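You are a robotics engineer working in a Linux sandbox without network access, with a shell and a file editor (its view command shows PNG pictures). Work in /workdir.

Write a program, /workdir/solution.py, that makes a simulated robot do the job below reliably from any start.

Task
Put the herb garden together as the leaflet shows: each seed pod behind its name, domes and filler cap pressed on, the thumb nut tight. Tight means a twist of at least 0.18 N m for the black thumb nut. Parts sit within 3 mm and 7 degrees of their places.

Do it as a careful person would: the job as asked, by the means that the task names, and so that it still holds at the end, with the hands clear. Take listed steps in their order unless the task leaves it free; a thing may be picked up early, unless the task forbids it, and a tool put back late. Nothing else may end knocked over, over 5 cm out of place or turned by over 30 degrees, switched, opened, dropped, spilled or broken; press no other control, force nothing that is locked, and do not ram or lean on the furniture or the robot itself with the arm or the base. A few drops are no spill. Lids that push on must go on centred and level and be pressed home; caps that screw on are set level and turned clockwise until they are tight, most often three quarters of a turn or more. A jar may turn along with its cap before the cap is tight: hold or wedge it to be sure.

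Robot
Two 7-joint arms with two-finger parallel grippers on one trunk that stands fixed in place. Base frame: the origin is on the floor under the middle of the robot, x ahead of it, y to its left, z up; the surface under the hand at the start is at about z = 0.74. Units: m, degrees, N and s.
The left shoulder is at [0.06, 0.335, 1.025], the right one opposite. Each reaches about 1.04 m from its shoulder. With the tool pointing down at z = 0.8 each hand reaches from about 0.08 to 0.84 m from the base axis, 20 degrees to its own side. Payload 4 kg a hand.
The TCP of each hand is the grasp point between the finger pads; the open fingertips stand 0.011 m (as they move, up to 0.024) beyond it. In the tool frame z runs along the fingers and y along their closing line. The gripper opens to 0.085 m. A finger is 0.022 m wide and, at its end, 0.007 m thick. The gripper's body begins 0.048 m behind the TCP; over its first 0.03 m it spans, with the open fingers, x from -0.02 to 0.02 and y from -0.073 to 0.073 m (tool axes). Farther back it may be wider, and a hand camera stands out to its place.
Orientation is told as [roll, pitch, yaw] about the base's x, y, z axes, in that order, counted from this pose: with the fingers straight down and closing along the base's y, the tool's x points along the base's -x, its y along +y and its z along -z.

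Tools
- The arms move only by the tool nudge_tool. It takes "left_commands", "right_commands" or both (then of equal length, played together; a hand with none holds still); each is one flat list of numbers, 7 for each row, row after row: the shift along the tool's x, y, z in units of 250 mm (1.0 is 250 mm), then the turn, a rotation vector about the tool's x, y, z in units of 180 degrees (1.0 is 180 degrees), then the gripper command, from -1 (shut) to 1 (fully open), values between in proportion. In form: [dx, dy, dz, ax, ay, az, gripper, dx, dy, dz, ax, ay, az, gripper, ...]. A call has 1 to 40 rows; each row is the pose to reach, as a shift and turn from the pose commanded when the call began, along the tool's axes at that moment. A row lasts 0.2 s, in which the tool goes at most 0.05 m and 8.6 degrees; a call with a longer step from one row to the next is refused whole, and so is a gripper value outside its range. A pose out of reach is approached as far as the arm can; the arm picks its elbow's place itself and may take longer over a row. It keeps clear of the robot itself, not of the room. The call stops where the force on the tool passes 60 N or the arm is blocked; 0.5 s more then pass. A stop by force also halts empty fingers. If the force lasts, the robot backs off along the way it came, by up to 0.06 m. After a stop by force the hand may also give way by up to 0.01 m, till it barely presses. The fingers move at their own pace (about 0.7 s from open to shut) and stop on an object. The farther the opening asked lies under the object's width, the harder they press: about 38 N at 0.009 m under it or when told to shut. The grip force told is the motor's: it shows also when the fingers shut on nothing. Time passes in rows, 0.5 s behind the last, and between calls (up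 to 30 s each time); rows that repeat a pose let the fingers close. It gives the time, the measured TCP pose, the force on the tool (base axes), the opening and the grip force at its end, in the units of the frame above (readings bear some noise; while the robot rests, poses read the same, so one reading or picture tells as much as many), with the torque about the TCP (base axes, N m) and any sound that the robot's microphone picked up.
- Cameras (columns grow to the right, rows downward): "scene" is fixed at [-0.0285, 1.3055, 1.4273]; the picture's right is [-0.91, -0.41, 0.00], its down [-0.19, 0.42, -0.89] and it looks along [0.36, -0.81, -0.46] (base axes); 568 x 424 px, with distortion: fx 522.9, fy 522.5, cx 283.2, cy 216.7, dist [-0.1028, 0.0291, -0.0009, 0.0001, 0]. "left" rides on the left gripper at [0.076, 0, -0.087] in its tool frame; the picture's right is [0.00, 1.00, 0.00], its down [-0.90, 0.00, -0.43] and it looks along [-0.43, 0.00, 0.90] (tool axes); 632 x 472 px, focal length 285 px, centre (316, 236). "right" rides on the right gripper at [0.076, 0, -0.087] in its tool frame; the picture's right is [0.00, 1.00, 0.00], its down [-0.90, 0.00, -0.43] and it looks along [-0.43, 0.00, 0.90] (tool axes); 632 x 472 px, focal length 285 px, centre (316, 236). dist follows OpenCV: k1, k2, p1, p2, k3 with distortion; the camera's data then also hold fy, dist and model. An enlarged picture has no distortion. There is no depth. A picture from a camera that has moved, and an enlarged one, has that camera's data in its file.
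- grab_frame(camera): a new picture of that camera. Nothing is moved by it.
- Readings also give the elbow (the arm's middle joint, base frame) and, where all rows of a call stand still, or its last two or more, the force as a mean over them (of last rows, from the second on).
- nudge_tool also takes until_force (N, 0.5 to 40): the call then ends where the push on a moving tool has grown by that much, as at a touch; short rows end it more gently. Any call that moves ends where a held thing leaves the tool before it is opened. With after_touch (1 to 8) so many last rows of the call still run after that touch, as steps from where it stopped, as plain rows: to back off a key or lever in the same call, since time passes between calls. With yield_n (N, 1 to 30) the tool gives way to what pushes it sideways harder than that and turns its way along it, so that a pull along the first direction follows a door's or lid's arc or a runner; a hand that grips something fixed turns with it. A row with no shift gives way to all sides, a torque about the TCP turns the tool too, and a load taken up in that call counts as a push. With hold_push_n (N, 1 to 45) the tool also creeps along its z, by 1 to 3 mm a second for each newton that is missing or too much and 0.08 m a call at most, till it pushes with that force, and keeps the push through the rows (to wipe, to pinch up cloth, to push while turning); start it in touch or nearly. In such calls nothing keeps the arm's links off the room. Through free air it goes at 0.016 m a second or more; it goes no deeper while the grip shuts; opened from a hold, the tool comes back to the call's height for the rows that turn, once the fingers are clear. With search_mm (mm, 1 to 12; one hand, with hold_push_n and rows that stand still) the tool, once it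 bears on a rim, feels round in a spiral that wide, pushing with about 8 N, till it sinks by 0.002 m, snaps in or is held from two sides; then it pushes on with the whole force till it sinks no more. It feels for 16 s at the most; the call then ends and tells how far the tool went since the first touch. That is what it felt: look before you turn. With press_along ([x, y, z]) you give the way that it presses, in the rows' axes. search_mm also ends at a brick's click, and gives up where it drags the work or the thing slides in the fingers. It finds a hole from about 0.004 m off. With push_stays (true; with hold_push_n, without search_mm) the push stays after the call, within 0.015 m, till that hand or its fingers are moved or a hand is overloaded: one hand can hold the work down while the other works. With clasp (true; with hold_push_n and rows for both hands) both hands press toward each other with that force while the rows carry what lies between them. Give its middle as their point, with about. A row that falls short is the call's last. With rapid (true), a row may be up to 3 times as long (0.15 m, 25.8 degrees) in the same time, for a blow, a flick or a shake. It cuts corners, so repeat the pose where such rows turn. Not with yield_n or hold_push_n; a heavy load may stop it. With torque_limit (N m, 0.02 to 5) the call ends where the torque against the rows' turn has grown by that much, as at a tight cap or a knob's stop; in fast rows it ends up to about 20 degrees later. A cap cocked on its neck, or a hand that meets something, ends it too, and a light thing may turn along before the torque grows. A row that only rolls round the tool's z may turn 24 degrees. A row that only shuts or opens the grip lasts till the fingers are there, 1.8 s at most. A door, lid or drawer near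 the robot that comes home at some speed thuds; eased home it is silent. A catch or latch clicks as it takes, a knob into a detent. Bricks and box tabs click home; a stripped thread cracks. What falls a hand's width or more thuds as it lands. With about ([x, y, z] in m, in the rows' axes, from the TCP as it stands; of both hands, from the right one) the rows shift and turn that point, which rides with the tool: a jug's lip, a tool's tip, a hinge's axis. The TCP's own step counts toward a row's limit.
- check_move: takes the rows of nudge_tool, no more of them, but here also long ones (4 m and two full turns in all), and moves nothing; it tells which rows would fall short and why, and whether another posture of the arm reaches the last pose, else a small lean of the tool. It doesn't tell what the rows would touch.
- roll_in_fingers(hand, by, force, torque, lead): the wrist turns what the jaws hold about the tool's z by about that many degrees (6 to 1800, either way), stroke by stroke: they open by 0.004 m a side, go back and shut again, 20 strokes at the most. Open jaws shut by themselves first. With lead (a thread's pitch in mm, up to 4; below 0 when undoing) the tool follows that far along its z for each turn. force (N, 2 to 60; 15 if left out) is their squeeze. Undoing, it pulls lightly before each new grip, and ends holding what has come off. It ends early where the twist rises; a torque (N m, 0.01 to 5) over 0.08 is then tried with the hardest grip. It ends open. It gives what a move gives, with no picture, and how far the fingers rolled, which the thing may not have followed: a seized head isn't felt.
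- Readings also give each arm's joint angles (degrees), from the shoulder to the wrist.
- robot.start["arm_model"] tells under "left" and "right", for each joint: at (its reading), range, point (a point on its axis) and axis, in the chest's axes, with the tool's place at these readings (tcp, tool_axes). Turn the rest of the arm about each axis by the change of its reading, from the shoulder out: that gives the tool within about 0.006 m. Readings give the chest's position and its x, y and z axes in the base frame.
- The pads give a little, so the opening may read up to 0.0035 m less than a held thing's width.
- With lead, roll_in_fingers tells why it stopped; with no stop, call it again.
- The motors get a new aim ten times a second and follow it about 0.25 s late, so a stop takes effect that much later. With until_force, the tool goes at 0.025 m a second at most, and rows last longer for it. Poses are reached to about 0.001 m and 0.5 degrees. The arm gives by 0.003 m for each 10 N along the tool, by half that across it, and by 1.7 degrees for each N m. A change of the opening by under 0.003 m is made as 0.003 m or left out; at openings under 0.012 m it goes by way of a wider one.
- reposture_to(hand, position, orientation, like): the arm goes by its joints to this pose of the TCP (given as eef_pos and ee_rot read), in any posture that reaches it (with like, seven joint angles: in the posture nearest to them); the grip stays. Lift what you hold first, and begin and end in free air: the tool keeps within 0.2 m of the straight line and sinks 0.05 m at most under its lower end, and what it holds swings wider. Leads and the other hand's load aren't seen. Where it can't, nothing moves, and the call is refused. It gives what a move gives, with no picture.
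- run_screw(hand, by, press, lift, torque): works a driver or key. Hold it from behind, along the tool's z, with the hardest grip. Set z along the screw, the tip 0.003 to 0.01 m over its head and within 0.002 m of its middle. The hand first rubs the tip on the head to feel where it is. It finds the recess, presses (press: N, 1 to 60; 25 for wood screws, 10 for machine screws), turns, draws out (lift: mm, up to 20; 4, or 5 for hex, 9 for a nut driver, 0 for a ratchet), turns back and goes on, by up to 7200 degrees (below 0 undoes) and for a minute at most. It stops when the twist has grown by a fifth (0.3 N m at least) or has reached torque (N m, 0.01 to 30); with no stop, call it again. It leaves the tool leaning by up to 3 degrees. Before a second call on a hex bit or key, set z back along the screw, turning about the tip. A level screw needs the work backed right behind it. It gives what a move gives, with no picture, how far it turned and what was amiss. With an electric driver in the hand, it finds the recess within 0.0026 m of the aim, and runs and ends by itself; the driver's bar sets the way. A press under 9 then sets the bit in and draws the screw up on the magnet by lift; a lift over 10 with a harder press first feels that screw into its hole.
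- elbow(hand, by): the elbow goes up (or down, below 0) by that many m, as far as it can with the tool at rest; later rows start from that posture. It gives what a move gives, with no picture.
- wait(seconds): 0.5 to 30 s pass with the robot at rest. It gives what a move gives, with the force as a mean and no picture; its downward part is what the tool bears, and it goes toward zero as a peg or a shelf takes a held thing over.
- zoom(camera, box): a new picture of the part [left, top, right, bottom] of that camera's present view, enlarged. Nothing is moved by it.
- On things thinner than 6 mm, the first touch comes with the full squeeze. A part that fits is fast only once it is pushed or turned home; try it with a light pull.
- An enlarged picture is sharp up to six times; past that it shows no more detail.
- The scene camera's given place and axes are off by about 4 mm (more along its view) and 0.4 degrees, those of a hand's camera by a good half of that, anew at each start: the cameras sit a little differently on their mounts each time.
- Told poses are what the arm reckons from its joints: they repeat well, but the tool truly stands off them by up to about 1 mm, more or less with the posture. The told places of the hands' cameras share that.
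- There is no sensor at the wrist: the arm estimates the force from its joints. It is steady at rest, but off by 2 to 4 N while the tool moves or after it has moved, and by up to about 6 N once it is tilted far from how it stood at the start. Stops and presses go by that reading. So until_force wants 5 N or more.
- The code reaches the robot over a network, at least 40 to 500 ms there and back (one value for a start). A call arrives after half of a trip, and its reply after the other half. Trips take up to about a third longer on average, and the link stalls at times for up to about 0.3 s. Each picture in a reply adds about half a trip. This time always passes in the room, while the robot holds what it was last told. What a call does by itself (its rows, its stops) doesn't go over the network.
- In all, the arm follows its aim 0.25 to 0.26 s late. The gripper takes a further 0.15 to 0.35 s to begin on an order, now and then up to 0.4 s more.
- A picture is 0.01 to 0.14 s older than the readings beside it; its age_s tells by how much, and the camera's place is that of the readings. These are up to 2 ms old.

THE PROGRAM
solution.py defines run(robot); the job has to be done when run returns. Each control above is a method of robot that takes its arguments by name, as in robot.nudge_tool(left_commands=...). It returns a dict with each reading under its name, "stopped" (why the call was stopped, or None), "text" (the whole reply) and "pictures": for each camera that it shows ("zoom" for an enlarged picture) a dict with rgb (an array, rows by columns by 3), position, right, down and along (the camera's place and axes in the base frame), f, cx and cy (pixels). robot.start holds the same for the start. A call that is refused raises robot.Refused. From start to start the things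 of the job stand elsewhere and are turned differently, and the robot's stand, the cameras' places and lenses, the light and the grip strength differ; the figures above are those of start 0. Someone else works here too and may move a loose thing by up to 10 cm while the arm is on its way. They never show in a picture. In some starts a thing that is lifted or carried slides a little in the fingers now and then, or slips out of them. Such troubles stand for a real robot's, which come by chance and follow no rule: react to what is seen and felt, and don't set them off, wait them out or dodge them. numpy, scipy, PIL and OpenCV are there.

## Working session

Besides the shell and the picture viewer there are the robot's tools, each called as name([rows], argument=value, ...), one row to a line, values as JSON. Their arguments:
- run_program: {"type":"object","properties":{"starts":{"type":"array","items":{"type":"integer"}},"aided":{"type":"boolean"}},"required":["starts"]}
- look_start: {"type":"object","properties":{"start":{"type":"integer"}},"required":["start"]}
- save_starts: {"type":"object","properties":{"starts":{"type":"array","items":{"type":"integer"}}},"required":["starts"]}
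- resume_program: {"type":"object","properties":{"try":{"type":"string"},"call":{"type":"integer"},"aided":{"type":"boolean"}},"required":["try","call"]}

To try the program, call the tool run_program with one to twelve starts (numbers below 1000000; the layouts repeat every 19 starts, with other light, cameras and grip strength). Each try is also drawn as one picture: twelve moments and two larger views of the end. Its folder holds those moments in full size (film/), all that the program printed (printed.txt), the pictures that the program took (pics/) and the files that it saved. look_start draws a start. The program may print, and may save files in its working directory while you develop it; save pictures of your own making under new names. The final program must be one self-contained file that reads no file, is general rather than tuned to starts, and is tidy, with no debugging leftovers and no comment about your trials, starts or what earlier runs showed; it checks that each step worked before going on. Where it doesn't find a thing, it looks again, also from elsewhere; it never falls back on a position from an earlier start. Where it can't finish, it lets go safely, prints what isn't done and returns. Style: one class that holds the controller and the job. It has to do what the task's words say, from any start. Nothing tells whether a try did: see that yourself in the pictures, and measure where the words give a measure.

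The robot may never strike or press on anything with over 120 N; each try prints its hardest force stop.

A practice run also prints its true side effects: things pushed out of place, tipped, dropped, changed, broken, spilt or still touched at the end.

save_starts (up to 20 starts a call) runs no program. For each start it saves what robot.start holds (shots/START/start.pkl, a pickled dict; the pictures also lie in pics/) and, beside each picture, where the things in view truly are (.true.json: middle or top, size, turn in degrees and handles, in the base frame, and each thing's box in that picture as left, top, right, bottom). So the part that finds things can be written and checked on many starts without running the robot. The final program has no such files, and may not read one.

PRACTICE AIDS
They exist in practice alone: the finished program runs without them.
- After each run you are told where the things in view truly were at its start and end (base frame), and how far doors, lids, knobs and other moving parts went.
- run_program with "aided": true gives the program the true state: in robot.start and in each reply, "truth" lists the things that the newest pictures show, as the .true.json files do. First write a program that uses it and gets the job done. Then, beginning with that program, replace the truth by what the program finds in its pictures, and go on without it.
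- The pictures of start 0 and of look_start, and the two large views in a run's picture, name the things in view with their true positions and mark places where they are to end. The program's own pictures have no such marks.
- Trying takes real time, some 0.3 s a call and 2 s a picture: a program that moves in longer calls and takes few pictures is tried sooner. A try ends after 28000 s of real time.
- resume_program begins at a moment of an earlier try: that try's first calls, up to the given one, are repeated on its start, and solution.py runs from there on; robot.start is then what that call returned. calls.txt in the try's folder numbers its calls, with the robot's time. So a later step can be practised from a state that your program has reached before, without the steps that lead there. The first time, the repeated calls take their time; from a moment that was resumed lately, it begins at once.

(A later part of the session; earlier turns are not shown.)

run_program(starts=[0,2,4,6,7,9,10,13,14,16], aided=true)

```text
start 0: the program ran to its end; ended at 64 s after 36 calls; force stops 0; side effects: none; picture: runs/012_start0/film.png
truly, at the start (base frame, m): herb trough middle [0.508, 0.116, 0.776], turned -90.0 degrees; grey planter deck middle [0.336, 0.11, 0.755], turned -93.0 degrees; net basket middle [0.421, -0.404, 0.768], turned 58.0 degrees; green basil pod middle [0.598, -0.109, 0.767], turned -70.0 degrees; net basket middle [0.51, -0.161, 0.768], turned 64.0 degrees; purple chive pod middle [0.283, -0.244, 0.767], turned -117.0 degrees; net basket middle [0.679, -0.051, 0.768], turned -68.0 degrees; yellow dill pod middle [0.672, -0.137, 0.767], turned -124.0 degrees; net basket middle [0.335, -0.111, 0.768], turned -69.0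 degrees; red thyme pod middle [0.324, -0.18, 0.767], turned -107.0 degrees; orange dipstick middle [0.628, 0.187, 0.775], turned -150.0 degrees; lamp post middle [0.57, 0.345, 0.836], turned -90.0 degrees; white lamp hood middle [0.517, 0.524, 0.75], turned -32.0 degrees; clear dome middle [0.403, -0.23, 0.758], turned -85.0 degrees; clear dome middle [0.396, -0.306, 0.758], turned -92.0 degrees; clear dome middle [0.477, -0.302, 0.758], turned -89.0 degrees
truly, at the end (base frame, m): herb trough middle [0.508, 0.116, 0.776], turned -90.0 degrees; grey planter deck middle [0.336, 0.11, 0.755], turned -93.0 degrees; net basket middle [0.421, -0.404, 0.768], turned 58.0 degrees; green basil pod middle [0.598, -0.109, 0.767], turned -70.0 degrees; net basket middle [0.51, -0.161, 0.768], turned 64.0 degrees; purple chive pod middle [0.283, -0.244, 0.767], turned -117.0 degrees; net basket middle [0.679, -0.051, 0.768], turned -68.0 degrees; yellow dill pod middle [0.672, -0.137, 0.767], turned -124.0 degrees; net basket middle [0.335, -0.111, 0.768], turned -69.0 degrees; red thyme pod middle [0.324, -0.18, 0.767], turned -107.0 degrees; orange dipstick middle [0.628, 0.187, 0.775], turned -150.0 degrees; lamp post middle [0.57, 0.345, 0.836], turned -90.0 degrees; white lamp hood middle [0.517, 0.524, 0.75], turned -32.0 degrees; clear dome middle [0.403, -0.23, 0.758], turned -85.0 degrees; clear dome middle [0.396, -0.306, 0.758], turned -92.0 degrees; clear dome middle [0.477, -0.302, 0.758], turned -89.0 degrees
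left [2.2, 0.3, -2.0, 0.1, 0.1, 0.0] 40.7
right [-1.4, 2.0, -5.0, 0.2, -0.1, -0.0] 64.2

start 2: the program ran to its end; ended at 65 s after 36 calls; force stops 0; side effects: none; picture: runs/012_start2/film.png
truly, at the start (base frame, m): herb trough middle [0.714, -0.075, 0.776], turned 167.0 degrees; grey planter deck middle [0.452, -0.009, 0.755], turned -91.0 degrees; net basket middle [0.617, -0.264, 0.768], turned -113.0 degrees; green basil pod middle [0.607, -0.388, 0.767], turned 23.0 degrees; net basket middle [0.721, -0.277, 0.768], turned -160.0 degrees; purple chive pod middle [0.413, -0.375, 0.767], turned -106.0 degrees; net basket middle [0.796, -0.312, 0.768], turned -11.0 degrees; yellow dill pod middle [0.747, -0.374, 0.767], turned -81.0 degrees; net basket middle [0.401, -0.289, 0.768], turned -74.0 degrees; red thyme pod middle [0.529, -0.281, 0.767], turned 136.0 degrees; orange dipstick middle [0.714, 0.093, 0.775], turned -123.0 degrees; lamp post middle [0.67, 0.195, 0.836], turned -90.0 degrees; white lamp hood middle [0.566, 0.359, 0.75], turned -156.0 degrees; clear dome middle [0.41, -0.464, 0.758], turned -56.0 degrees; clear dome middle [0.503, -0.474, 0.758], turned -123.0 degrees; clear dome middle [0.535, -0.368, 0.758], turned -72.0 degrees
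truly, at the end (base frame, m): herb trough middle [0.714, -0.075, 0.776], turned 167.0 degrees; grey planter deck middle [0.452, -0.009, 0.755], turned -91.0 degrees; net basket middle [0.617, -0.264, 0.768], turned -113.0 degrees; green basil pod middle [0.607, -0.388, 0.767], turned 23.0 degrees; net basket middle [0.721, -0.277, 0.768], turned -160.0 degrees; purple chive pod middle [0.413, -0.375, 0.767], turned -106.0 degrees; net basket middle [0.796, -0.312, 0.768], turned -11.0 degrees; yellow dill pod middle [0.747, -0.374, 0.767], turned -81.0 degrees; net basket middle [0.401, -0.289, 0.768], turned -74.0 degrees; red thyme pod middle [0.529, -0.281, 0.767], turned 136.0 degrees; orange dipstick middle [0.714, 0.093, 0.775], turned -123.0 degrees; lamp post middle [0.67, 0.195, 0.836], turned -90.0 degrees; white lamp hood middle [0.566, 0.359, 0.75], turned -156.0 degrees; clear dome middle [0.41, -0.464, 0.758], turned -56.0 degrees; clear dome middle [0.503, -0.474, 0.758], turned -123.0 degrees; clear dome middle [0.535, -0.368, 0.758], turned -72.0 degrees
left [0.6, 1.2, -0.3, -0.1, -0.1, -0.0] 40.5
right [-0.1, 1.7, 1.1, 0.0, -0.2, -0.0] 64.5

start 4: the program ran to its end; ended at 61 s after 36 calls; force stops 0; side effects: none; picture: runs/012_start4/film.png
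truly, at the start (base frame, m): herb trough middle [0.674, 0.126, 0.776], turned -86.0 degrees; grey planter deck middle [0.498, 0.095, 0.755], turned -88.0 degrees; net basket middle [0.584, -0.431, 0.768], turned 98.0 degrees; green basil pod middle [0.657, -0.201, 0.767], turned -79.0 degrees; net basket middle [0.869, 0.051, 0.768], turned -89.0 degrees; purple chive pod middle [0.439, -0.18, 0.767], turned 58.0 degrees; net basket middle [0.815, -0.076, 0.768], turned -158.0 degrees; yellow dill pod middle [0.728, -0.223, 0.767], turned 175.0 degrees; net basket middle [0.628, -0.119, 0.768], turned -128.0 degrees; red thyme pod middle [0.491, -0.138, 0.767], turned -96.0 degrees; orange dipstick middle [0.812, 0.144, 0.775], turned -173.0 degrees; lamp post middle [0.72, 0.345, 0.836], turned -90.0 degrees; white lamp hood middle [0.659, 0.509, 0.75], turned -156.0 degrees; clear dome middle [0.473, -0.323, 0.758], turned -74.0 degrees; clear dome middle [0.568, -0.272, 0.758], turned -90.0 degrees; clear dome middle [0.646, -0.293, 0.758], turned -19.0 degrees
truly, at the end (base frame, m): herb trough middle [0.674, 0.126, 0.776], turned -86.0 degrees; grey planter deck middle [0.498, 0.095, 0.755], turned -88.0 degrees; net basket middle [0.584, -0.431, 0.768], turned 98.0 degrees; green basil pod middle [0.657, -0.201, 0.767], turned -79.0 degrees; net basket middle [0.869, 0.051, 0.768], turned -89.0 degrees; purple chive pod middle [0.439, -0.18, 0.767], turned 58.0 degrees; net basket middle [0.815, -0.076, 0.768], turned -158.0 degrees; yellow dill pod middle [0.728, -0.223, 0.767], turned 175.0 degrees; net basket middle [0.628, -0.119, 0.768], turned -128.0 degrees; red thyme pod middle [0.491, -0.138, 0.767], turned -96.0 degrees; orange dipstick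 middle [0.812, 0.144, 0.775], turned -173.0 degrees; lamp post middle [0.72, 0.345, 0.836], turned -90.0 degrees; white lamp hood middle [0.659, 0.509, 0.75], turned -156.0 degrees; clear dome middle [0.473, -0.323, 0.758], turned -74.0 degrees; clear dome middle [0.568, -0.272, 0.758], turned -90.0 degrees; clear dome middle [0.646, -0.293, 0.758], turned -19.0 degrees
left [2.5, 0.7, -0.1, 0.1, 0.1, 0.0] 39.7
right [0.8, 0.3, -4.3, 0.2, 0.1, 0.0] 61.2

start 6: the program ran to its end; ended at 74 s after 37 calls; force stops 0; side effects: none; picture: runs/012_start6/film.png
truly, at the start (base frame, m): herb trough middle [0.65, -0.098, 0.776], turned 95.0 degrees; grey planter deck middle [0.469, -0.082, 0.755], turned -91.0 degrees; net basket middle [0.451, -0.364, 0.768], turned -112.0 degrees; green basil pod middle [0.659, -0.358, 0.767], turned -80.0 degrees; net basket middle [0.531, -0.351, 0.768], turned -29.0 degrees; purple chive pod middle [0.431, -0.445, 0.767], turned -107.0 degrees; net basket middle [0.853, -0.579, 0.768], turned -72.0 degrees; yellow dill pod middle [0.726, -0.402, 0.767], turned -67.0 degrees; net basket middle [0.771, -0.33, 0.768], turned -68.0 degrees; red thyme pod middle [0.527, -0.434, 0.767], turned -113.0 degrees; orange dipstick middle [0.514, 0.243, 0.775], turned -173.0 degrees; lamp post middle [0.72, 0.145, 0.836], turned -90.0 degrees; white lamp hood middle [0.645, 0.354, 0.75], turned -177.0 degrees; clear dome middle [0.448, -0.545, 0.758], turned -79.0 degrees; clear dome middle [0.551, -0.55, 0.758], turned -146.0 degrees; clear dome middle [0.643, -0.452, 0.758], turned 27.0 degrees
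truly, at the end (base frame, m): herb trough middle [0.65, -0.098, 0.776], turned 95.0 degrees; grey planter deck middle [0.469, -0.082, 0.755], turned -91.0 degrees; net basket middle [0.451, -0.364, 0.768], turned -112.0 degrees; green basil pod middle [0.659, -0.358, 0.767], turned -80.0 degrees; net basket middle [0.531, -0.351, 0.768], turned -29.0 degrees; purple chive pod middle [0.431, -0.445, 0.767], turned -107.0 degrees; net basket middle [0.853, -0.579, 0.768], turned -72.0 degrees; yellow dill pod middle [0.726, -0.402, 0.767], turned -67.0 degrees; net basket middle [0.771, -0.33, 0.768], turned -68.0 degrees; red thyme pod middle [0.527, -0.434, 0.767], turned -113.0 degrees; orange dipstick middle [0.514, 0.243, 0.775], turned -173.0 degrees; lamp post middle [0.72, 0.145, 0.836], turned -90.0 degrees; white lamp hood middle [0.645, 0.354, 0.75], turned -177.0 degrees; clear dome middle [0.448, -0.545, 0.758], turned -79.0 degrees; clear dome middle [0.551, -0.55, 0.758], turned -146.0 degrees; clear dome middle [0.643, -0.452, 0.758], turned 27.0 degrees
left [-1.8, 1.9, -4.3, -0.1, 0.1, 0.0] 47.5
right [1.0, 1.6, -6.4, 0.1, 0.1, 0.0] 73.3

start 7: the program ran to its end; ended at 69 s after 37 calls; force stops 0; side effects: none; picture: runs/012_start7/film.png
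truly, at the start (base frame, m): herb trough middle [0.711, -0.078, 0.776], turned 4.0 degrees; grey planter deck middle [0.463, 0.027, 0.755], turned -91.0 degrees; net basket middle [0.456, -0.234, 0.768], turned 153.0 degrees; green basil pod middle [0.557, -0.348, 0.767], turned -123.0 degrees; net basket middle [0.452, -0.489, 0.768], turned -7.0 degrees; purple chive pod middle [0.418, -0.307, 0.767], turned 138.0 degrees; net basket middle [0.586, -0.243, 0.768], turned 112.0 degrees; yellow dill pod middle [0.656, -0.233, 0.767], turned -116.0 degrees; net basket middle [0.757, -0.403, 0.768], turned -104.0 degrees; red thyme pod middle [0.488, -0.347, 0.767], turned -154.0 degrees; orange dipstick middle [0.609, 0.205, 0.775], turned 157.0 degrees; lamp post middle [0.67, 0.245, 0.836], turned -90.0 degrees; white lamp hood middle [0.516, 0.464, 0.75], turned 16.0 degrees; clear dome middle [0.391, -0.405, 0.758], turned -79.0 degrees; clear dome middle [0.507, -0.415, 0.758], turned -84.0 degrees; clear dome middle [0.597, -0.435, 0.758], turned -77.0 degrees
truly, at the end (base frame, m): herb trough middle [0.711, -0.078, 0.776], turned 4.0 degrees; grey planter deck middle [0.463, 0.027, 0.755], turned -91.0 degrees; net basket middle [0.456, -0.234, 0.768], turned 153.0 degrees; green basil pod middle [0.557, -0.348, 0.767], turned -123.0 degrees; net basket middle [0.452, -0.489, 0.768], turned -7.0 degrees; purple chive pod middle [0.418, -0.307, 0.767], turned 138.0 degrees; net basket middle [0.586, -0.243, 0.768], turned 112.0 degrees; yellow dill pod middle [0.656, -0.233, 0.767], turned -116.0 degrees; net basket middle [0.757, -0.403, 0.768], turned -104.0 degrees; red thyme pod middle [0.488, -0.347, 0.767], turned -154.0 degrees; orange dipstick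 middle [0.609, 0.205, 0.775], turned 157.0 degrees; lamp post middle [0.67, 0.245, 0.836], turned -90.0 degrees; white lamp hood middle [0.516, 0.464, 0.75], turned 16.0 degrees; clear dome middle [0.391, -0.405, 0.758], turned -79.0 degrees; clear dome middle [0.507, -0.415, 0.758], turned -84.0 degrees; clear dome middle [0.597, -0.435, 0.758], turned -77.0 degrees
left [1.0, 3.0, -8.8, -0.1, -0.2, -0.0] 44.4
right [-0.0, 1.7, -5.0, -0.0, 0.0, -0.0] 68.4

start 9: the program ran to its end; ended at 67 s after 36 calls; force stops 0; side effects: none; picture: runs/012_start9/film.png
truly, at the start (base frame, m): herb trough middle [0.495, -0.052, 0.776], turned -89.0 degrees; grey planter deck middle [0.298, -0.001, 0.755], turned -101.0 degrees; net basket middle [0.501, -0.283, 0.768], turned 157.0 degrees; green basil pod middle [0.381, -0.324, 0.767], turned -123.0 degrees; net basket middle [0.37, -0.58, 0.768], turned 107.0 degrees; purple chive pod middle [0.261, -0.368, 0.767], turned -101.0 degrees; net basket middle [0.268, -0.561, 0.768], turned 29.0 degrees; yellow dill pod middle [0.576, -0.398, 0.767], turned -8.0 degrees; net basket middle [0.629, -0.302, 0.768], turned -177.0 degrees; red thyme pod middle [0.259, -0.263, 0.767], turned -55.0 degrees; orange dipstick middle [0.603, 0.145, 0.775], turned -52.0 degrees; lamp post middle [0.52, 0.195, 0.836], turned -90.0 degrees; white lamp hood middle [0.362, 0.425, 0.75], turned 7.0 degrees; clear dome middle [0.256, -0.475, 0.758], turned -77.0 degrees; clear dome middle [0.351, -0.429, 0.758], turned -60.0 degrees; clear dome middle [0.442, -0.469, 0.758], turned -88.0 degrees
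truly, at the end (base frame, m): herb trough middle [0.495, -0.052, 0.776], turned -89.0 degrees; grey planter deck middle [0.298, -0.001, 0.755], turned -101.0 degrees; net basket middle [0.501, -0.283, 0.768], turned 157.0 degrees; green basil pod middle [0.381, -0.324, 0.767], turned -123.0 degrees; net basket middle [0.37, -0.58, 0.768], turned 107.0 degrees; purple chive pod middle [0.261, -0.368, 0.767], turned -101.0 degrees; net basket middle [0.268, -0.561, 0.768], turned 29.0 degrees; yellow dill pod middle [0.576, -0.398, 0.767], turned -8.0 degrees; net basket middle [0.629, -0.302, 0.768], turned -177.0 degrees; red thyme pod middle [0.259, -0.263, 0.767], turned -55.0 degrees; orange dipstick middle [0.603, 0.145, 0.775], turned -52.0 degrees; lamp post middle [0.52, 0.195, 0.836], turned -90.0 degrees; white lamp hood middle [0.362, 0.425, 0.75], turned 7.0 degrees; clear dome middle [0.256, -0.475, 0.758], turned -77.0 degrees; clear dome middle [0.351, -0.429, 0.758], turned -60.0 degrees; clear dome middle [0.442, -0.469, 0.758], turned -88.0 degrees
left [3.0, 0.5, -4.4, -0.1, -0.0, 0.0] 44.2
right [1.6, 1.1, 1.5, -0.1, -0.1, -0.0] 66.7

start 10: the program ran to its end; ended at 65 s after 36 calls; force stops 0; side effects: none; picture: runs/012_start10/film.png
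truly, at the start (base frame, m): herb trough middle [0.588, 0.13, 0.776], turned -90.0 degrees; grey planter deck middle [0.43, 0.1, 0.755], turned -91.0 degrees; net basket middle [0.535, -0.095, 0.768], turned -65.0 degrees; green basil pod middle [0.703, -0.154, 0.767], turned -33.0 degrees; net basket middle [0.784, -0.401, 0.768], turned -14.0 degrees; purple chive pod middle [0.429, -0.239, 0.767], turned 22.0 degrees; net basket middle [0.41, -0.111, 0.768], turned -152.0 degrees; yellow dill pod middle [0.782, -0.208, 0.767], turned -67.0 degrees; net basket middle [0.46, -0.413, 0.768], turned 125.0 degrees; red thyme pod middle [0.548, -0.251, 0.767], turned 156.0 degrees; orange dipstick middle [0.722, 0.094, 0.775], turned -39.0 degrees; lamp post middle [0.67, 0.345, 0.836], turned -90.0 degrees; white lamp hood middle [0.567, 0.529, 0.75], turned -85.0 degrees; clear dome middle [0.428, -0.331, 0.758], turned -89.0 degrees; clear dome middle [0.513, -0.333, 0.758], turned -93.0 degrees; clear dome middle [0.591, -0.313, 0.758], turned -90.0 degrees
truly, at the end (base frame, m): herb trough middle [0.588, 0.13, 0.776], turned -90.0 degrees; grey planter deck middle [0.43, 0.1, 0.755], turned -91.0 degrees; net basket middle [0.535, -0.095, 0.768], turned -65.0 degrees; green basil pod middle [0.703, -0.154, 0.767], turned -33.0 degrees; net basket middle [0.784, -0.401, 0.768], turned -14.0 degrees; purple chive pod middle [0.429, -0.239, 0.767], turned 22.0 degrees; net basket middle [0.41, -0.111, 0.768], turned -152.0 degrees; yellow dill pod middle [0.782, -0.208, 0.767], turned -67.0 degrees; net basket middle [0.46, -0.413, 0.768], turned 125.0 degrees; red thyme pod middle [0.548, -0.251, 0.767], turned 156.0 degrees; orange dipstick middle [0.722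, 0.094, 0.775], turned -39.0 degrees; lamp post middle [0.67, 0.345, 0.836], turned -90.0 degrees; white lamp hood middle [0.567, 0.529, 0.75], turned -85.0 degrees; clear dome middle [0.428, -0.331, 0.758], turned -89.0 degrees; clear dome middle [0.513, -0.333, 0.758], turned -93.0 degrees; clear dome middle [0.591, -0.313, 0.758], turned -90.0 degrees
left [1.1, 1.8, -3.5, -0.2, -0.1, -0.0] 41.8
right [-0.5, 1.7, -2.7, 0.2, 0.1, 0.1] 64.6

start 13: the program ran to its end; ended at 68 s after 36 calls; force stops 0; side effects: none; picture: runs/012_start13/film.png
truly, at the start (base frame, m): herb trough middle [0.635, -0.007, 0.776], turned -84.0 degrees; grey planter deck middle [0.449, -0.082, 0.755], turned 83.0 degrees; net basket middle [0.439, -0.503, 0.768], turned -141.0 degrees; green basil pod middle [0.575, -0.292, 0.767], turned -127.0 degrees; net basket middle [0.556, -0.497, 0.768], turned 110.0 degrees; purple chive pod middle [0.385, -0.299, 0.767], turned -63.0 degrees; net basket middle [0.872, -0.335, 0.768], turned -51.0 degrees; yellow dill pod middle [0.736, -0.292, 0.767], turned 69.0 degrees; net basket middle [0.762, -0.489, 0.768], turned -165.0 degrees; red thyme pod middle [0.631, -0.309, 0.767], turned -72.0 degrees; orange dipstick middle [0.779, -0.085, 0.775], turned 175.0 degrees; lamp post middle [0.67, 0.245, 0.836], turned -90.0 degrees; white lamp hood middle [0.542, 0.482, 0.75], turned -172.0 degrees; clear dome middle [0.475, -0.326, 0.758], turned -158.0 degrees; clear dome middle [0.444, -0.414, 0.758], turned -90.0 degrees; clear dome middle [0.579, -0.405, 0.758], turned 100.0 degrees
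truly, at the end (base frame, m): herb trough middle [0.635, -0.007, 0.776], turned -84.0 degrees; grey planter deck middle [0.449, -0.082, 0.755], turned 83.0 degrees; green basil pod middle [0.575, -0.292, 0.767], turned -127.0 degrees; purple chive pod middle [0.385, -0.299, 0.767], turned -63.0 degrees; net basket middle [0.872, -0.335, 0.768], turned -51.0 degrees; yellow dill pod middle [0.736, -0.292, 0.767], turned 69.0 degrees; net basket middle [0.762, -0.489, 0.768], turned -165.0 degrees; red thyme pod middle [0.631, -0.309, 0.767], turned -72.0 degrees; orange dipstick middle [0.779, -0.085, 0.775], turned 175.0 degrees; lamp post middle [0.67, 0.245, 0.836], turned -90.0 degrees; white lamp hood middle [0.542, 0.482, 0.75], turned -172.0 degrees; clear dome middle [0.475, -0.326, 0.758], turned -158.0 degrees; clear dome middle [0.579, -0.405, 0.758], turned 100.0 degrees; clear dome middle [0.72, -0.371, 0.758], turned -119.0 degrees; blue filler cap middle [0.482, 0.249, 0.752], turned 121.0 degrees; black thumb nut middle [0.511, 0.321, 0.749], turned 92.0 degrees
left [1.9, 1.0, -7.1, -0.1, -0.1, 0.0] 44.7
right [-1.5, 1.6, -0.6, -0.1, -0.3, -0.1] 67.6

start 14: the program ran to its end; ended at 66 s after 37 calls; force stops 0; side effects: none; picture: runs/012_start14/film.png
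truly, at the start (base frame, m): herb trough middle [0.569, -0.164, 0.776], turned -18.0 degrees; grey planter deck middle [0.264, -0.057, 0.755], turned -84.0 degrees; net basket middle [0.261, -0.615, 0.768], turned 135.0 degrees; green basil pod middle [0.446, -0.344, 0.767], turned -84.0 degrees; net basket middle [0.573, -0.642, 0.768], turned 96.0 degrees; purple chive pod middle [0.299, -0.396, 0.767], turned -89.0 degrees; net basket middle [0.311, -0.275, 0.768], turned -151.0 degrees; yellow dill pod middle [0.599, -0.363, 0.767], turned -85.0 degrees; net basket middle [0.523, -0.358, 0.768], turned 46.0 degrees; red thyme pod middle [0.247, -0.385, 0.767], turned -84.0 degrees; orange dipstick middle [0.431, 0.001, 0.775], turned 111.0 degrees; lamp post middle [0.52, 0.145, 0.836], turned -90.0 degrees; white lamp hood middle [0.51, 0.324, 0.75], turned -40.0 degrees; clear dome middle [0.247, -0.462, 0.758], turned -176.0 degrees; clear dome middle [0.374, -0.451, 0.758], turned -100.0 degrees; clear dome middle [0.454, -0.465, 0.758], turned -83.0 degrees
truly, at the end (base frame, m): herb trough middle [0.569, -0.164, 0.776], turned -18.0 degrees; grey planter deck middle [0.264, -0.057, 0.755], turned -84.0 degrees; net basket middle [0.261, -0.615, 0.768], turned 135.0 degrees; green basil pod middle [0.446, -0.344, 0.767], turned -84.0 degrees; net basket middle [0.573, -0.642, 0.768], turned 96.0 degrees; purple chive pod middle [0.299, -0.396, 0.767], turned -89.0 degrees; net basket middle [0.311, -0.275, 0.768], turned -151.0 degrees; yellow dill pod middle [0.599, -0.363, 0.767], turned -85.0 degrees; net basket middle [0.523, -0.358, 0.768], turned 46.0 degrees; red thyme pod middle [0.247, -0.385, 0.767], turned -84.0 degrees; orange dipstick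 middle [0.431, 0.001, 0.775], turned 111.0 degrees; lamp post middle [0.52, 0.145, 0.836], turned -90.0 degrees; white lamp hood middle [0.51, 0.324, 0.75], turned -40.0 degrees; clear dome middle [0.247, -0.462, 0.758], turned -176.0 degrees; clear dome middle [0.374, -0.451, 0.758], turned -100.0 degrees; clear dome middle [0.454, -0.465, 0.758], turned -83.0 degrees
left [-0.9, 1.9, 3.1, 0.0, -0.0, 0.0] 44.2
right [-2.9, 1.6, -0.4, -0.3, 0.0, 0.0] 66.3

start 16: the program ran to its end; ended at 64 s after 36 calls; force stops 0; side effects: none; picture: runs/012_start16/film.png
truly, at the start (base frame, m): herb trough middle [0.694, 0.051, 0.776], turned -176.0 degrees; grey planter deck middle [0.44, 0.015, 0.755], turned -85.0 degrees; net basket middle [0.569, -0.123, 0.768], turned 137.0 degrees; green basil pod middle [0.642, -0.209, 0.767], turned -104.0 degrees; net basket middle [0.528, -0.205, 0.768], turned -105.0 degrees; purple chive pod middle [0.454, -0.293, 0.767], turned -92.0 degrees; net basket middle [0.401, -0.196, 0.768], turned 17.0 degrees; yellow dill pod middle [0.698, -0.176, 0.767], turned -95.0 degrees; net basket middle [0.73, -0.092, 0.768], turned 165.0 degrees; red thyme pod middle [0.506, -0.272, 0.767], turned -104.0 degrees; orange dipstick middle [0.365, 0.354, 0.775], turned -92.0 degrees; lamp post middle [0.67, 0.295, 0.836], turned -90.0 degrees; white lamp hood middle [0.577, 0.499, 0.75], turned -34.0 degrees; clear dome middle [0.481, -0.456, 0.758], turned 92.0 degrees; clear dome middle [0.446, -0.364, 0.758], turned -104.0 degrees; clear dome middle [0.532, -0.345, 0.758], turned -102.0 degrees
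truly, at the end (base frame, m): herb trough middle [0.694, 0.051, 0.776], turned -176.0 degrees; grey planter deck middle [0.44, 0.015, 0.755], turned -85.0 degrees; net basket middle [0.569, -0.123, 0.768], turned 137.0 degrees; green basil pod middle [0.642, -0.209, 0.767], turned -104.0 degrees; net basket middle [0.528, -0.205, 0.768], turned -105.0 degrees; purple chive pod middle [0.454, -0.293, 0.767], turned -92.0 degrees; net basket middle [0.401, -0.196, 0.768], turned 17.0 degrees; yellow dill pod middle [0.698, -0.176, 0.767], turned -95.0 degrees; net basket middle [0.73, -0.092, 0.768], turned 165.0 degrees; red thyme pod middle [0.506, -0.272, 0.767], turned -104.0 degrees; orange dipstick middle [0.365, 0.354, 0.775], turned -92.0 degrees; lamp post middle [0.67, 0.295, 0.836], turned -90.0 degrees; white lamp hood middle [0.577, 0.499, 0.75], turned -34.0 degrees; clear dome middle [0.481, -0.456, 0.758], turned 92.0 degrees; clear dome middle [0.446, -0.364, 0.758], turned -104.0 degrees; clear dome middle [0.532, -0.345, 0.758], turned -102.0 degrees
left [-1.2, 1.0, -4.0, 0.2, -0.1, -0.0] 40.3
right [0.1, 0.4, -5.1, 0.2, 0.1, 0.0] 63.3
```

```bash
cd /workdir && ls && wc -l src/* && cat mk.sh && cat src/a_head.py
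```

```text
col.py
e1.py
e2.py
e3.py
e4.py
e5.py
e6.py
e7.py
e8.py
head.py
lay.py
meas.py
mk.sh
mont.py
pics
runs
shots
solution.py
src
start0
t1.py
t2.py
tp.py
v
  187 src/a_head.py
  218 src/b_see.py
  170 src/c_find.py
  218 src/d_move.py
  325 src/e_job.py
   18 src/x_data.py
   27 src/z_dev.py
 1163 total
cd /workdir/src; cat a_head.py b_see.py c_find.py d_move.py e_job.py "$@" > ../solution.py
"""Puts the herb garden together with two arms, guided by the hand cameras.

Lengths are in millimetres and angles in degrees. A pose is a 4 x 4 matrix in the base frame.
A part's own frame stands on the middle of its foot; the frames of trough, deck and hood have
x along their length and y toward the post.
"""
from itertools import product
from types import SimpleNamespace as Record

import cv2
import numpy as np
from scipy.optimize import least_squares, linear_sum_assignment
from scipy.spatial.transform import Rotation

HANDS = ('left', 'right')
TABLE = 740.0
WORKSPACE = ((180, 1020), (-760, 760))

# Colour classes. A pixel may belong to several; one that is hidden or explained has none.
MAT, PALE, BLACK, BROWN, WOOD, CLEAR, BLUE, PURPLE, RED, ORANGE, YELLOW, GREEN, SEEN = (
    1 << bit for bit in range(13))
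HERBS = {'basil': GREEN, 'chive': PURPLE, 'dill': YELLOW, 'thyme': RED}
LABEL = GREEN | PURPLE | YELLOW | RED

# What is on the table, in the order in which it is looked for. The post stands in the holder.
LARGE = ('deck', 'trough', 'leaflet', 'hood', 'holder')
ROUND = (*HERBS, 'basket', 'dome', 'cap', 'dipstick', 'nut')
KIT = {kind: 4 if kind in ('basket', 'dome') else 1 for kind in LARGE + ROUND}

# The kit. Deck places are in the deck's frame, the others in the trough's.
DECK_FOOT, DECK_TOP = 64, 8
PLANT_HOLES = [(x, -7.9) for x in (-116, -50.4, 50.4, 116)]
LABEL_Y = -43.9
FILLER_HOLE, DIPSTICK_HOLE = (83, 34.1), (-83, 36)
SOCKET_Y, RIM = 78.5, 72
POST_FOOT, SHOULDER, STUD_TOP = 30, 150, 181
HUB_Y, HUB_TOP = 46, 20
HOLDER_FLOOR = 6

# How each kind is held: its width, the height of the fingertips on it, the point between the
# pads, how far the jaws are driven under its width, and the turns of the jaws that suit it.
ANY_TURN = range(0, 360, 15)
GRIPS = {
    'deck': Record(width=14, tip=11, pinch=(0, 0, 24), squeeze=12, turns=(90, 270)),
    'basket': Record(width=47, tip=44, pinch=(0, 0, 53), squeeze=3.5, turns=ANY_TURN),
    'dome': Record(width=54, tip=7, pinch=(0, 0, 22), squeeze=2.5, turns=ANY_TURN),
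    'cap': Record(width=28, tip=12, pinch=(0, 0, 21), squeeze=4, turns=ANY_TURN),
    'dipstick': Record(width=22, tip=52, pinch=(0, 0, 65), squeeze=4, turns=ANY_TURN),
    'post': Record(width=18, tip=120, pinch=(0, 0, 137), squeeze=12, turns=(0, 90, 180, 270)),
    'hood': Record(width=24, tip=2.5, pinch=(0, 4, 13), squeeze=12, turns=(270, 90)),
    'nut': Record(width=30, tip=4, pinch=(0, 0, 13), squeeze=4, turns=ANY_TURN),
    **{herb: Record(width=30, tip=42, pinch=(0, 0, 51), squeeze=3.5, turns=ANY_TURN) for herb in HERBS},
}

# The robot.
DOWN = np.diag([-1., 1, -1, 1])
SHOULDERS = {'left': np.array([60., 335, 1025]), 'right': np.array([60., -335, 1025])}
UPPER_ARM, FOREARM, WRIST_TO_TCP = 420.8, 314.3, 309.5
NEAREST, FARTHEST = 275, 724
CAMERA = np.array([[0, -.9025, -.4307, 76], [1, 0, 0, 0], [0, -.4307, .9025, -87], [0, 0, 0, 1]])
WIDEST, RELEASE, PRESS_GAP = 85, 8, 12
LEANS = (0, 8, -8, 16, -16, 25, -25, 35, -35)
SURVEY_SPOTS = ((400, 130, 0), (590, 130, 20), (590, 450, 20), (420, 500, 0))
OTHER_SPOTS = ((330, 300, -10), (500, -30, 10), (660, 290, 35), (520, 620, 15))


class HerbGarden:
    """The controller (seeing, planning, moving) and the job."""

    class Setback(Exception):
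        """A step did not work out; it may be tried again."""

    def __init__(self, robot):
        self.robot = robot
        self.state = robot.start
        self.shapes = self.build_shapes()
        self.parts, self.seated = [], []
        self.working, self.snaps = 'left', 0
        self.mount = {hand: np.eye(4) for hand in HANDS}
        self.mat_colour = {}
        self.opening = {hand: WIDEST for hand in HANDS}
        self.held = {hand: None for hand in HANDS}

    # ---------------------------------------------------------------- geometry

    @staticmethod
    def frame(x=0., y=0., z=0., roll=0., pitch=0., yaw=0.):
        pose = np.eye(4)
        pose[:3, :3] = Rotation.from_euler('xyz', [roll, pitch, yaw], degrees=True).as_matrix()
        pose[:3, 3] = x, y, z
        return pose

    @staticmethod
    def apply(pose, points):
        return np.asarray(points) @ pose[:3, :3].T + pose[:3, 3]

    @staticmethod
    def shifted(pose, x=0., y=0., z=0.):
        moved = pose.copy()
        moved[:3, 3] += x, y, z
        return moved

    @staticmethod
    def heading(vector):
        return np.degrees(np.arctan2(vector[1], vector[0]))

    @staticmethod
    def resample(loop, spacing):
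        """Evenly spaced points on a closed polygon, and the edge that each lies on."""
        closed = np.vstack([loop, loop[:1]])
        way = np.r_[0, np.cumsum(np.linalg.norm(np.diff(closed, axis=0), axis=1))]
        count = max(8, int(way[-1] / spacing))
        at = (np.arange(count) + .5) * way[-1] / count
        points = np.column_stack([np.interp(at, way, column) for column in closed.T])
        return points, np.searchsorted(way, at) - 1

    def solid(self, colours, levels, core=(0, 0), at=(0, 0), on=None, lean=0.):
        """A convex body: a rectangle (half sizes: core) grown by a radius at each (z, radius).

        With `on` it is a flat mark on that body of its shape. `lean` shears it along y.
        """
        angles = np.radians(np.arange(4.5, 360, 9))
        circle = np.column_stack([np.cos(angles), np.sin(angles)])

        def ring(z, radius, inset=0.):
            half = np.maximum(np.array(core) - max(inset - radius, 0), 0)
            flat = np.sign(circle) * half + circle * max(radius - inset, .01) + at
            return np.column_stack([flat + (0, lean * z), np.full(len(flat), z)])

        heights, radii = np.array(levels, float).T
        skin = [self.resample(ring(z, np.interp(z, heights, radii)), 4)[0]
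                for z in np.unique(np.r_[heights, np.arange(heights[0], heights[-1], 14)])]
        skin += [self.resample(ring(heights[-1], radii[-1], inset), 10)[0]
                 for inset in np.arange(8, min(core) + radii[-1], 8)]
        return Record(colours=colours, on=on, skin=np.vstack(skin),
                      corners=np.vstack([ring(z, radius) for z, radius in levels]))

    def build_shapes(self):
        """What each kind of thing looks like: its bodies, then the marks on them."""
        solid = self.solid
        shapes = {
            'trough': [
                solid(PALE, [(0, 5), (3, 8), (RIM - 2, 8), (RIM, 6.5)], (157, 52)),
                solid(PALE, [(0, .5), (RIM, .5)], (18, 18), (0, SOCKET_Y)),
                solid(0, [(RIM, .3)], (9.2, 9.2), (0, SOCKET_Y), on=1)],
            'deck': [
                solid(PALE, [(0, 5), (DECK_TOP, 5)], (153, 48)),
                solid(PALE, [(DECK_TOP, 3), (28, 3), (30, 1)], (4, 27)),
                *[solid(LABEL, [(DECK_TOP, .1)], (24.8, 6.8), (x, LABEL_Y), on=0)
                  for x, _ in PLANT_HOLES],
                *[solid(0, [(DECK_TOP, 21.2)], at=hole, on=0) for hole in PLANT_HOLES],
                solid(0, [(DECK_TOP, 10.5)], at=FILLER_HOLE, on=0),
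                solid(0, [(DECK_TOP, 7.8)], at=DIPSTICK_HOLE, on=0)],
            'basket': [
                solid(BLACK, [(42, 23.5), (56, 23.5)]),
                solid(BLACK, [(0, 15.5), (2, 16.5), (42, 20.5)])],
            'dome': [solid(CLEAR, [(0, 27), (28, 27), (36, 23)])],
            'cap': [
                solid(BLUE, [(10, 14), (23, 14), (24, 13)]),
                solid(BLUE, [(0, 9), (2, 10.3), (10, 10.3)])],
            'dipstick': [
                solid(ORANGE, [(49, 11), (69, 11), (71, 9)]),
                solid(PALE | BLACK, [(0, 6), (2, 7.2), (49, 7.2)])],
            'post': [
                solid(0, [(0, .1), (SHOULDER, .1)], (8.9, 8.9)),
                solid(0, [(SHOULDER, 1.5), (167.5, 1.5), (169, .1)], (4.7, 4.7)),
                solid(0, [(169, 3), (STUD_TOP - 1, 3), (STUD_TOP, 2.3)]),
                solid(0, [(SHOULDER, .1)], (8.9, 8.9), on=0),
                solid(0, [(169, .1)], (4.7, 4.7), on=1),
                solid(0, [(STUD_TOP, 2.3)], on=2)],
            'hood': [
                solid(PALE, [(0, 1), (3, 4), (17, 4), (20, 1)], (136, 20), (0, -37.5)),
                solid(PALE, [(0, .5), (HUB_TOP, .5)], (15, 15), (0, HUB_Y)),
                solid(PALE, [(2, 1), (16, 1)], (11, 23), (0, 8.5)),
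                solid(0, [(HUB_TOP, .2)], (6.3, 6.3), (0, HUB_Y), on=1)],
            'nut': [solid(BLACK, [(0, 15), (16.5, 15), (18, 13.5)])],
            'holder': [
                solid(WOOD, [(0, 1), (36, 1)], (24, 59), (0, -30)),
                solid(BROWN | BLACK, [(36, 8.3)], at=(0, -63), on=0)],
            'leaflet': [solid(PALE, [(0, 1), (230, 1)], (170, 2), lean=.7)],
        }
        for herb, colour in HERBS.items():
            shapes[herb] = [solid(colour, [(46, 15), (54, 15)]),
                            solid(BROWN | BLACK, [(0, 11.5), (1.5, 12.5), (28, 15), (46, 15)])]
        shapes['seated deck'] = [solid(0, [(DECK_TOP, 5)], (153, 48)), *shapes['deck'][1:]]
        return shapes
```

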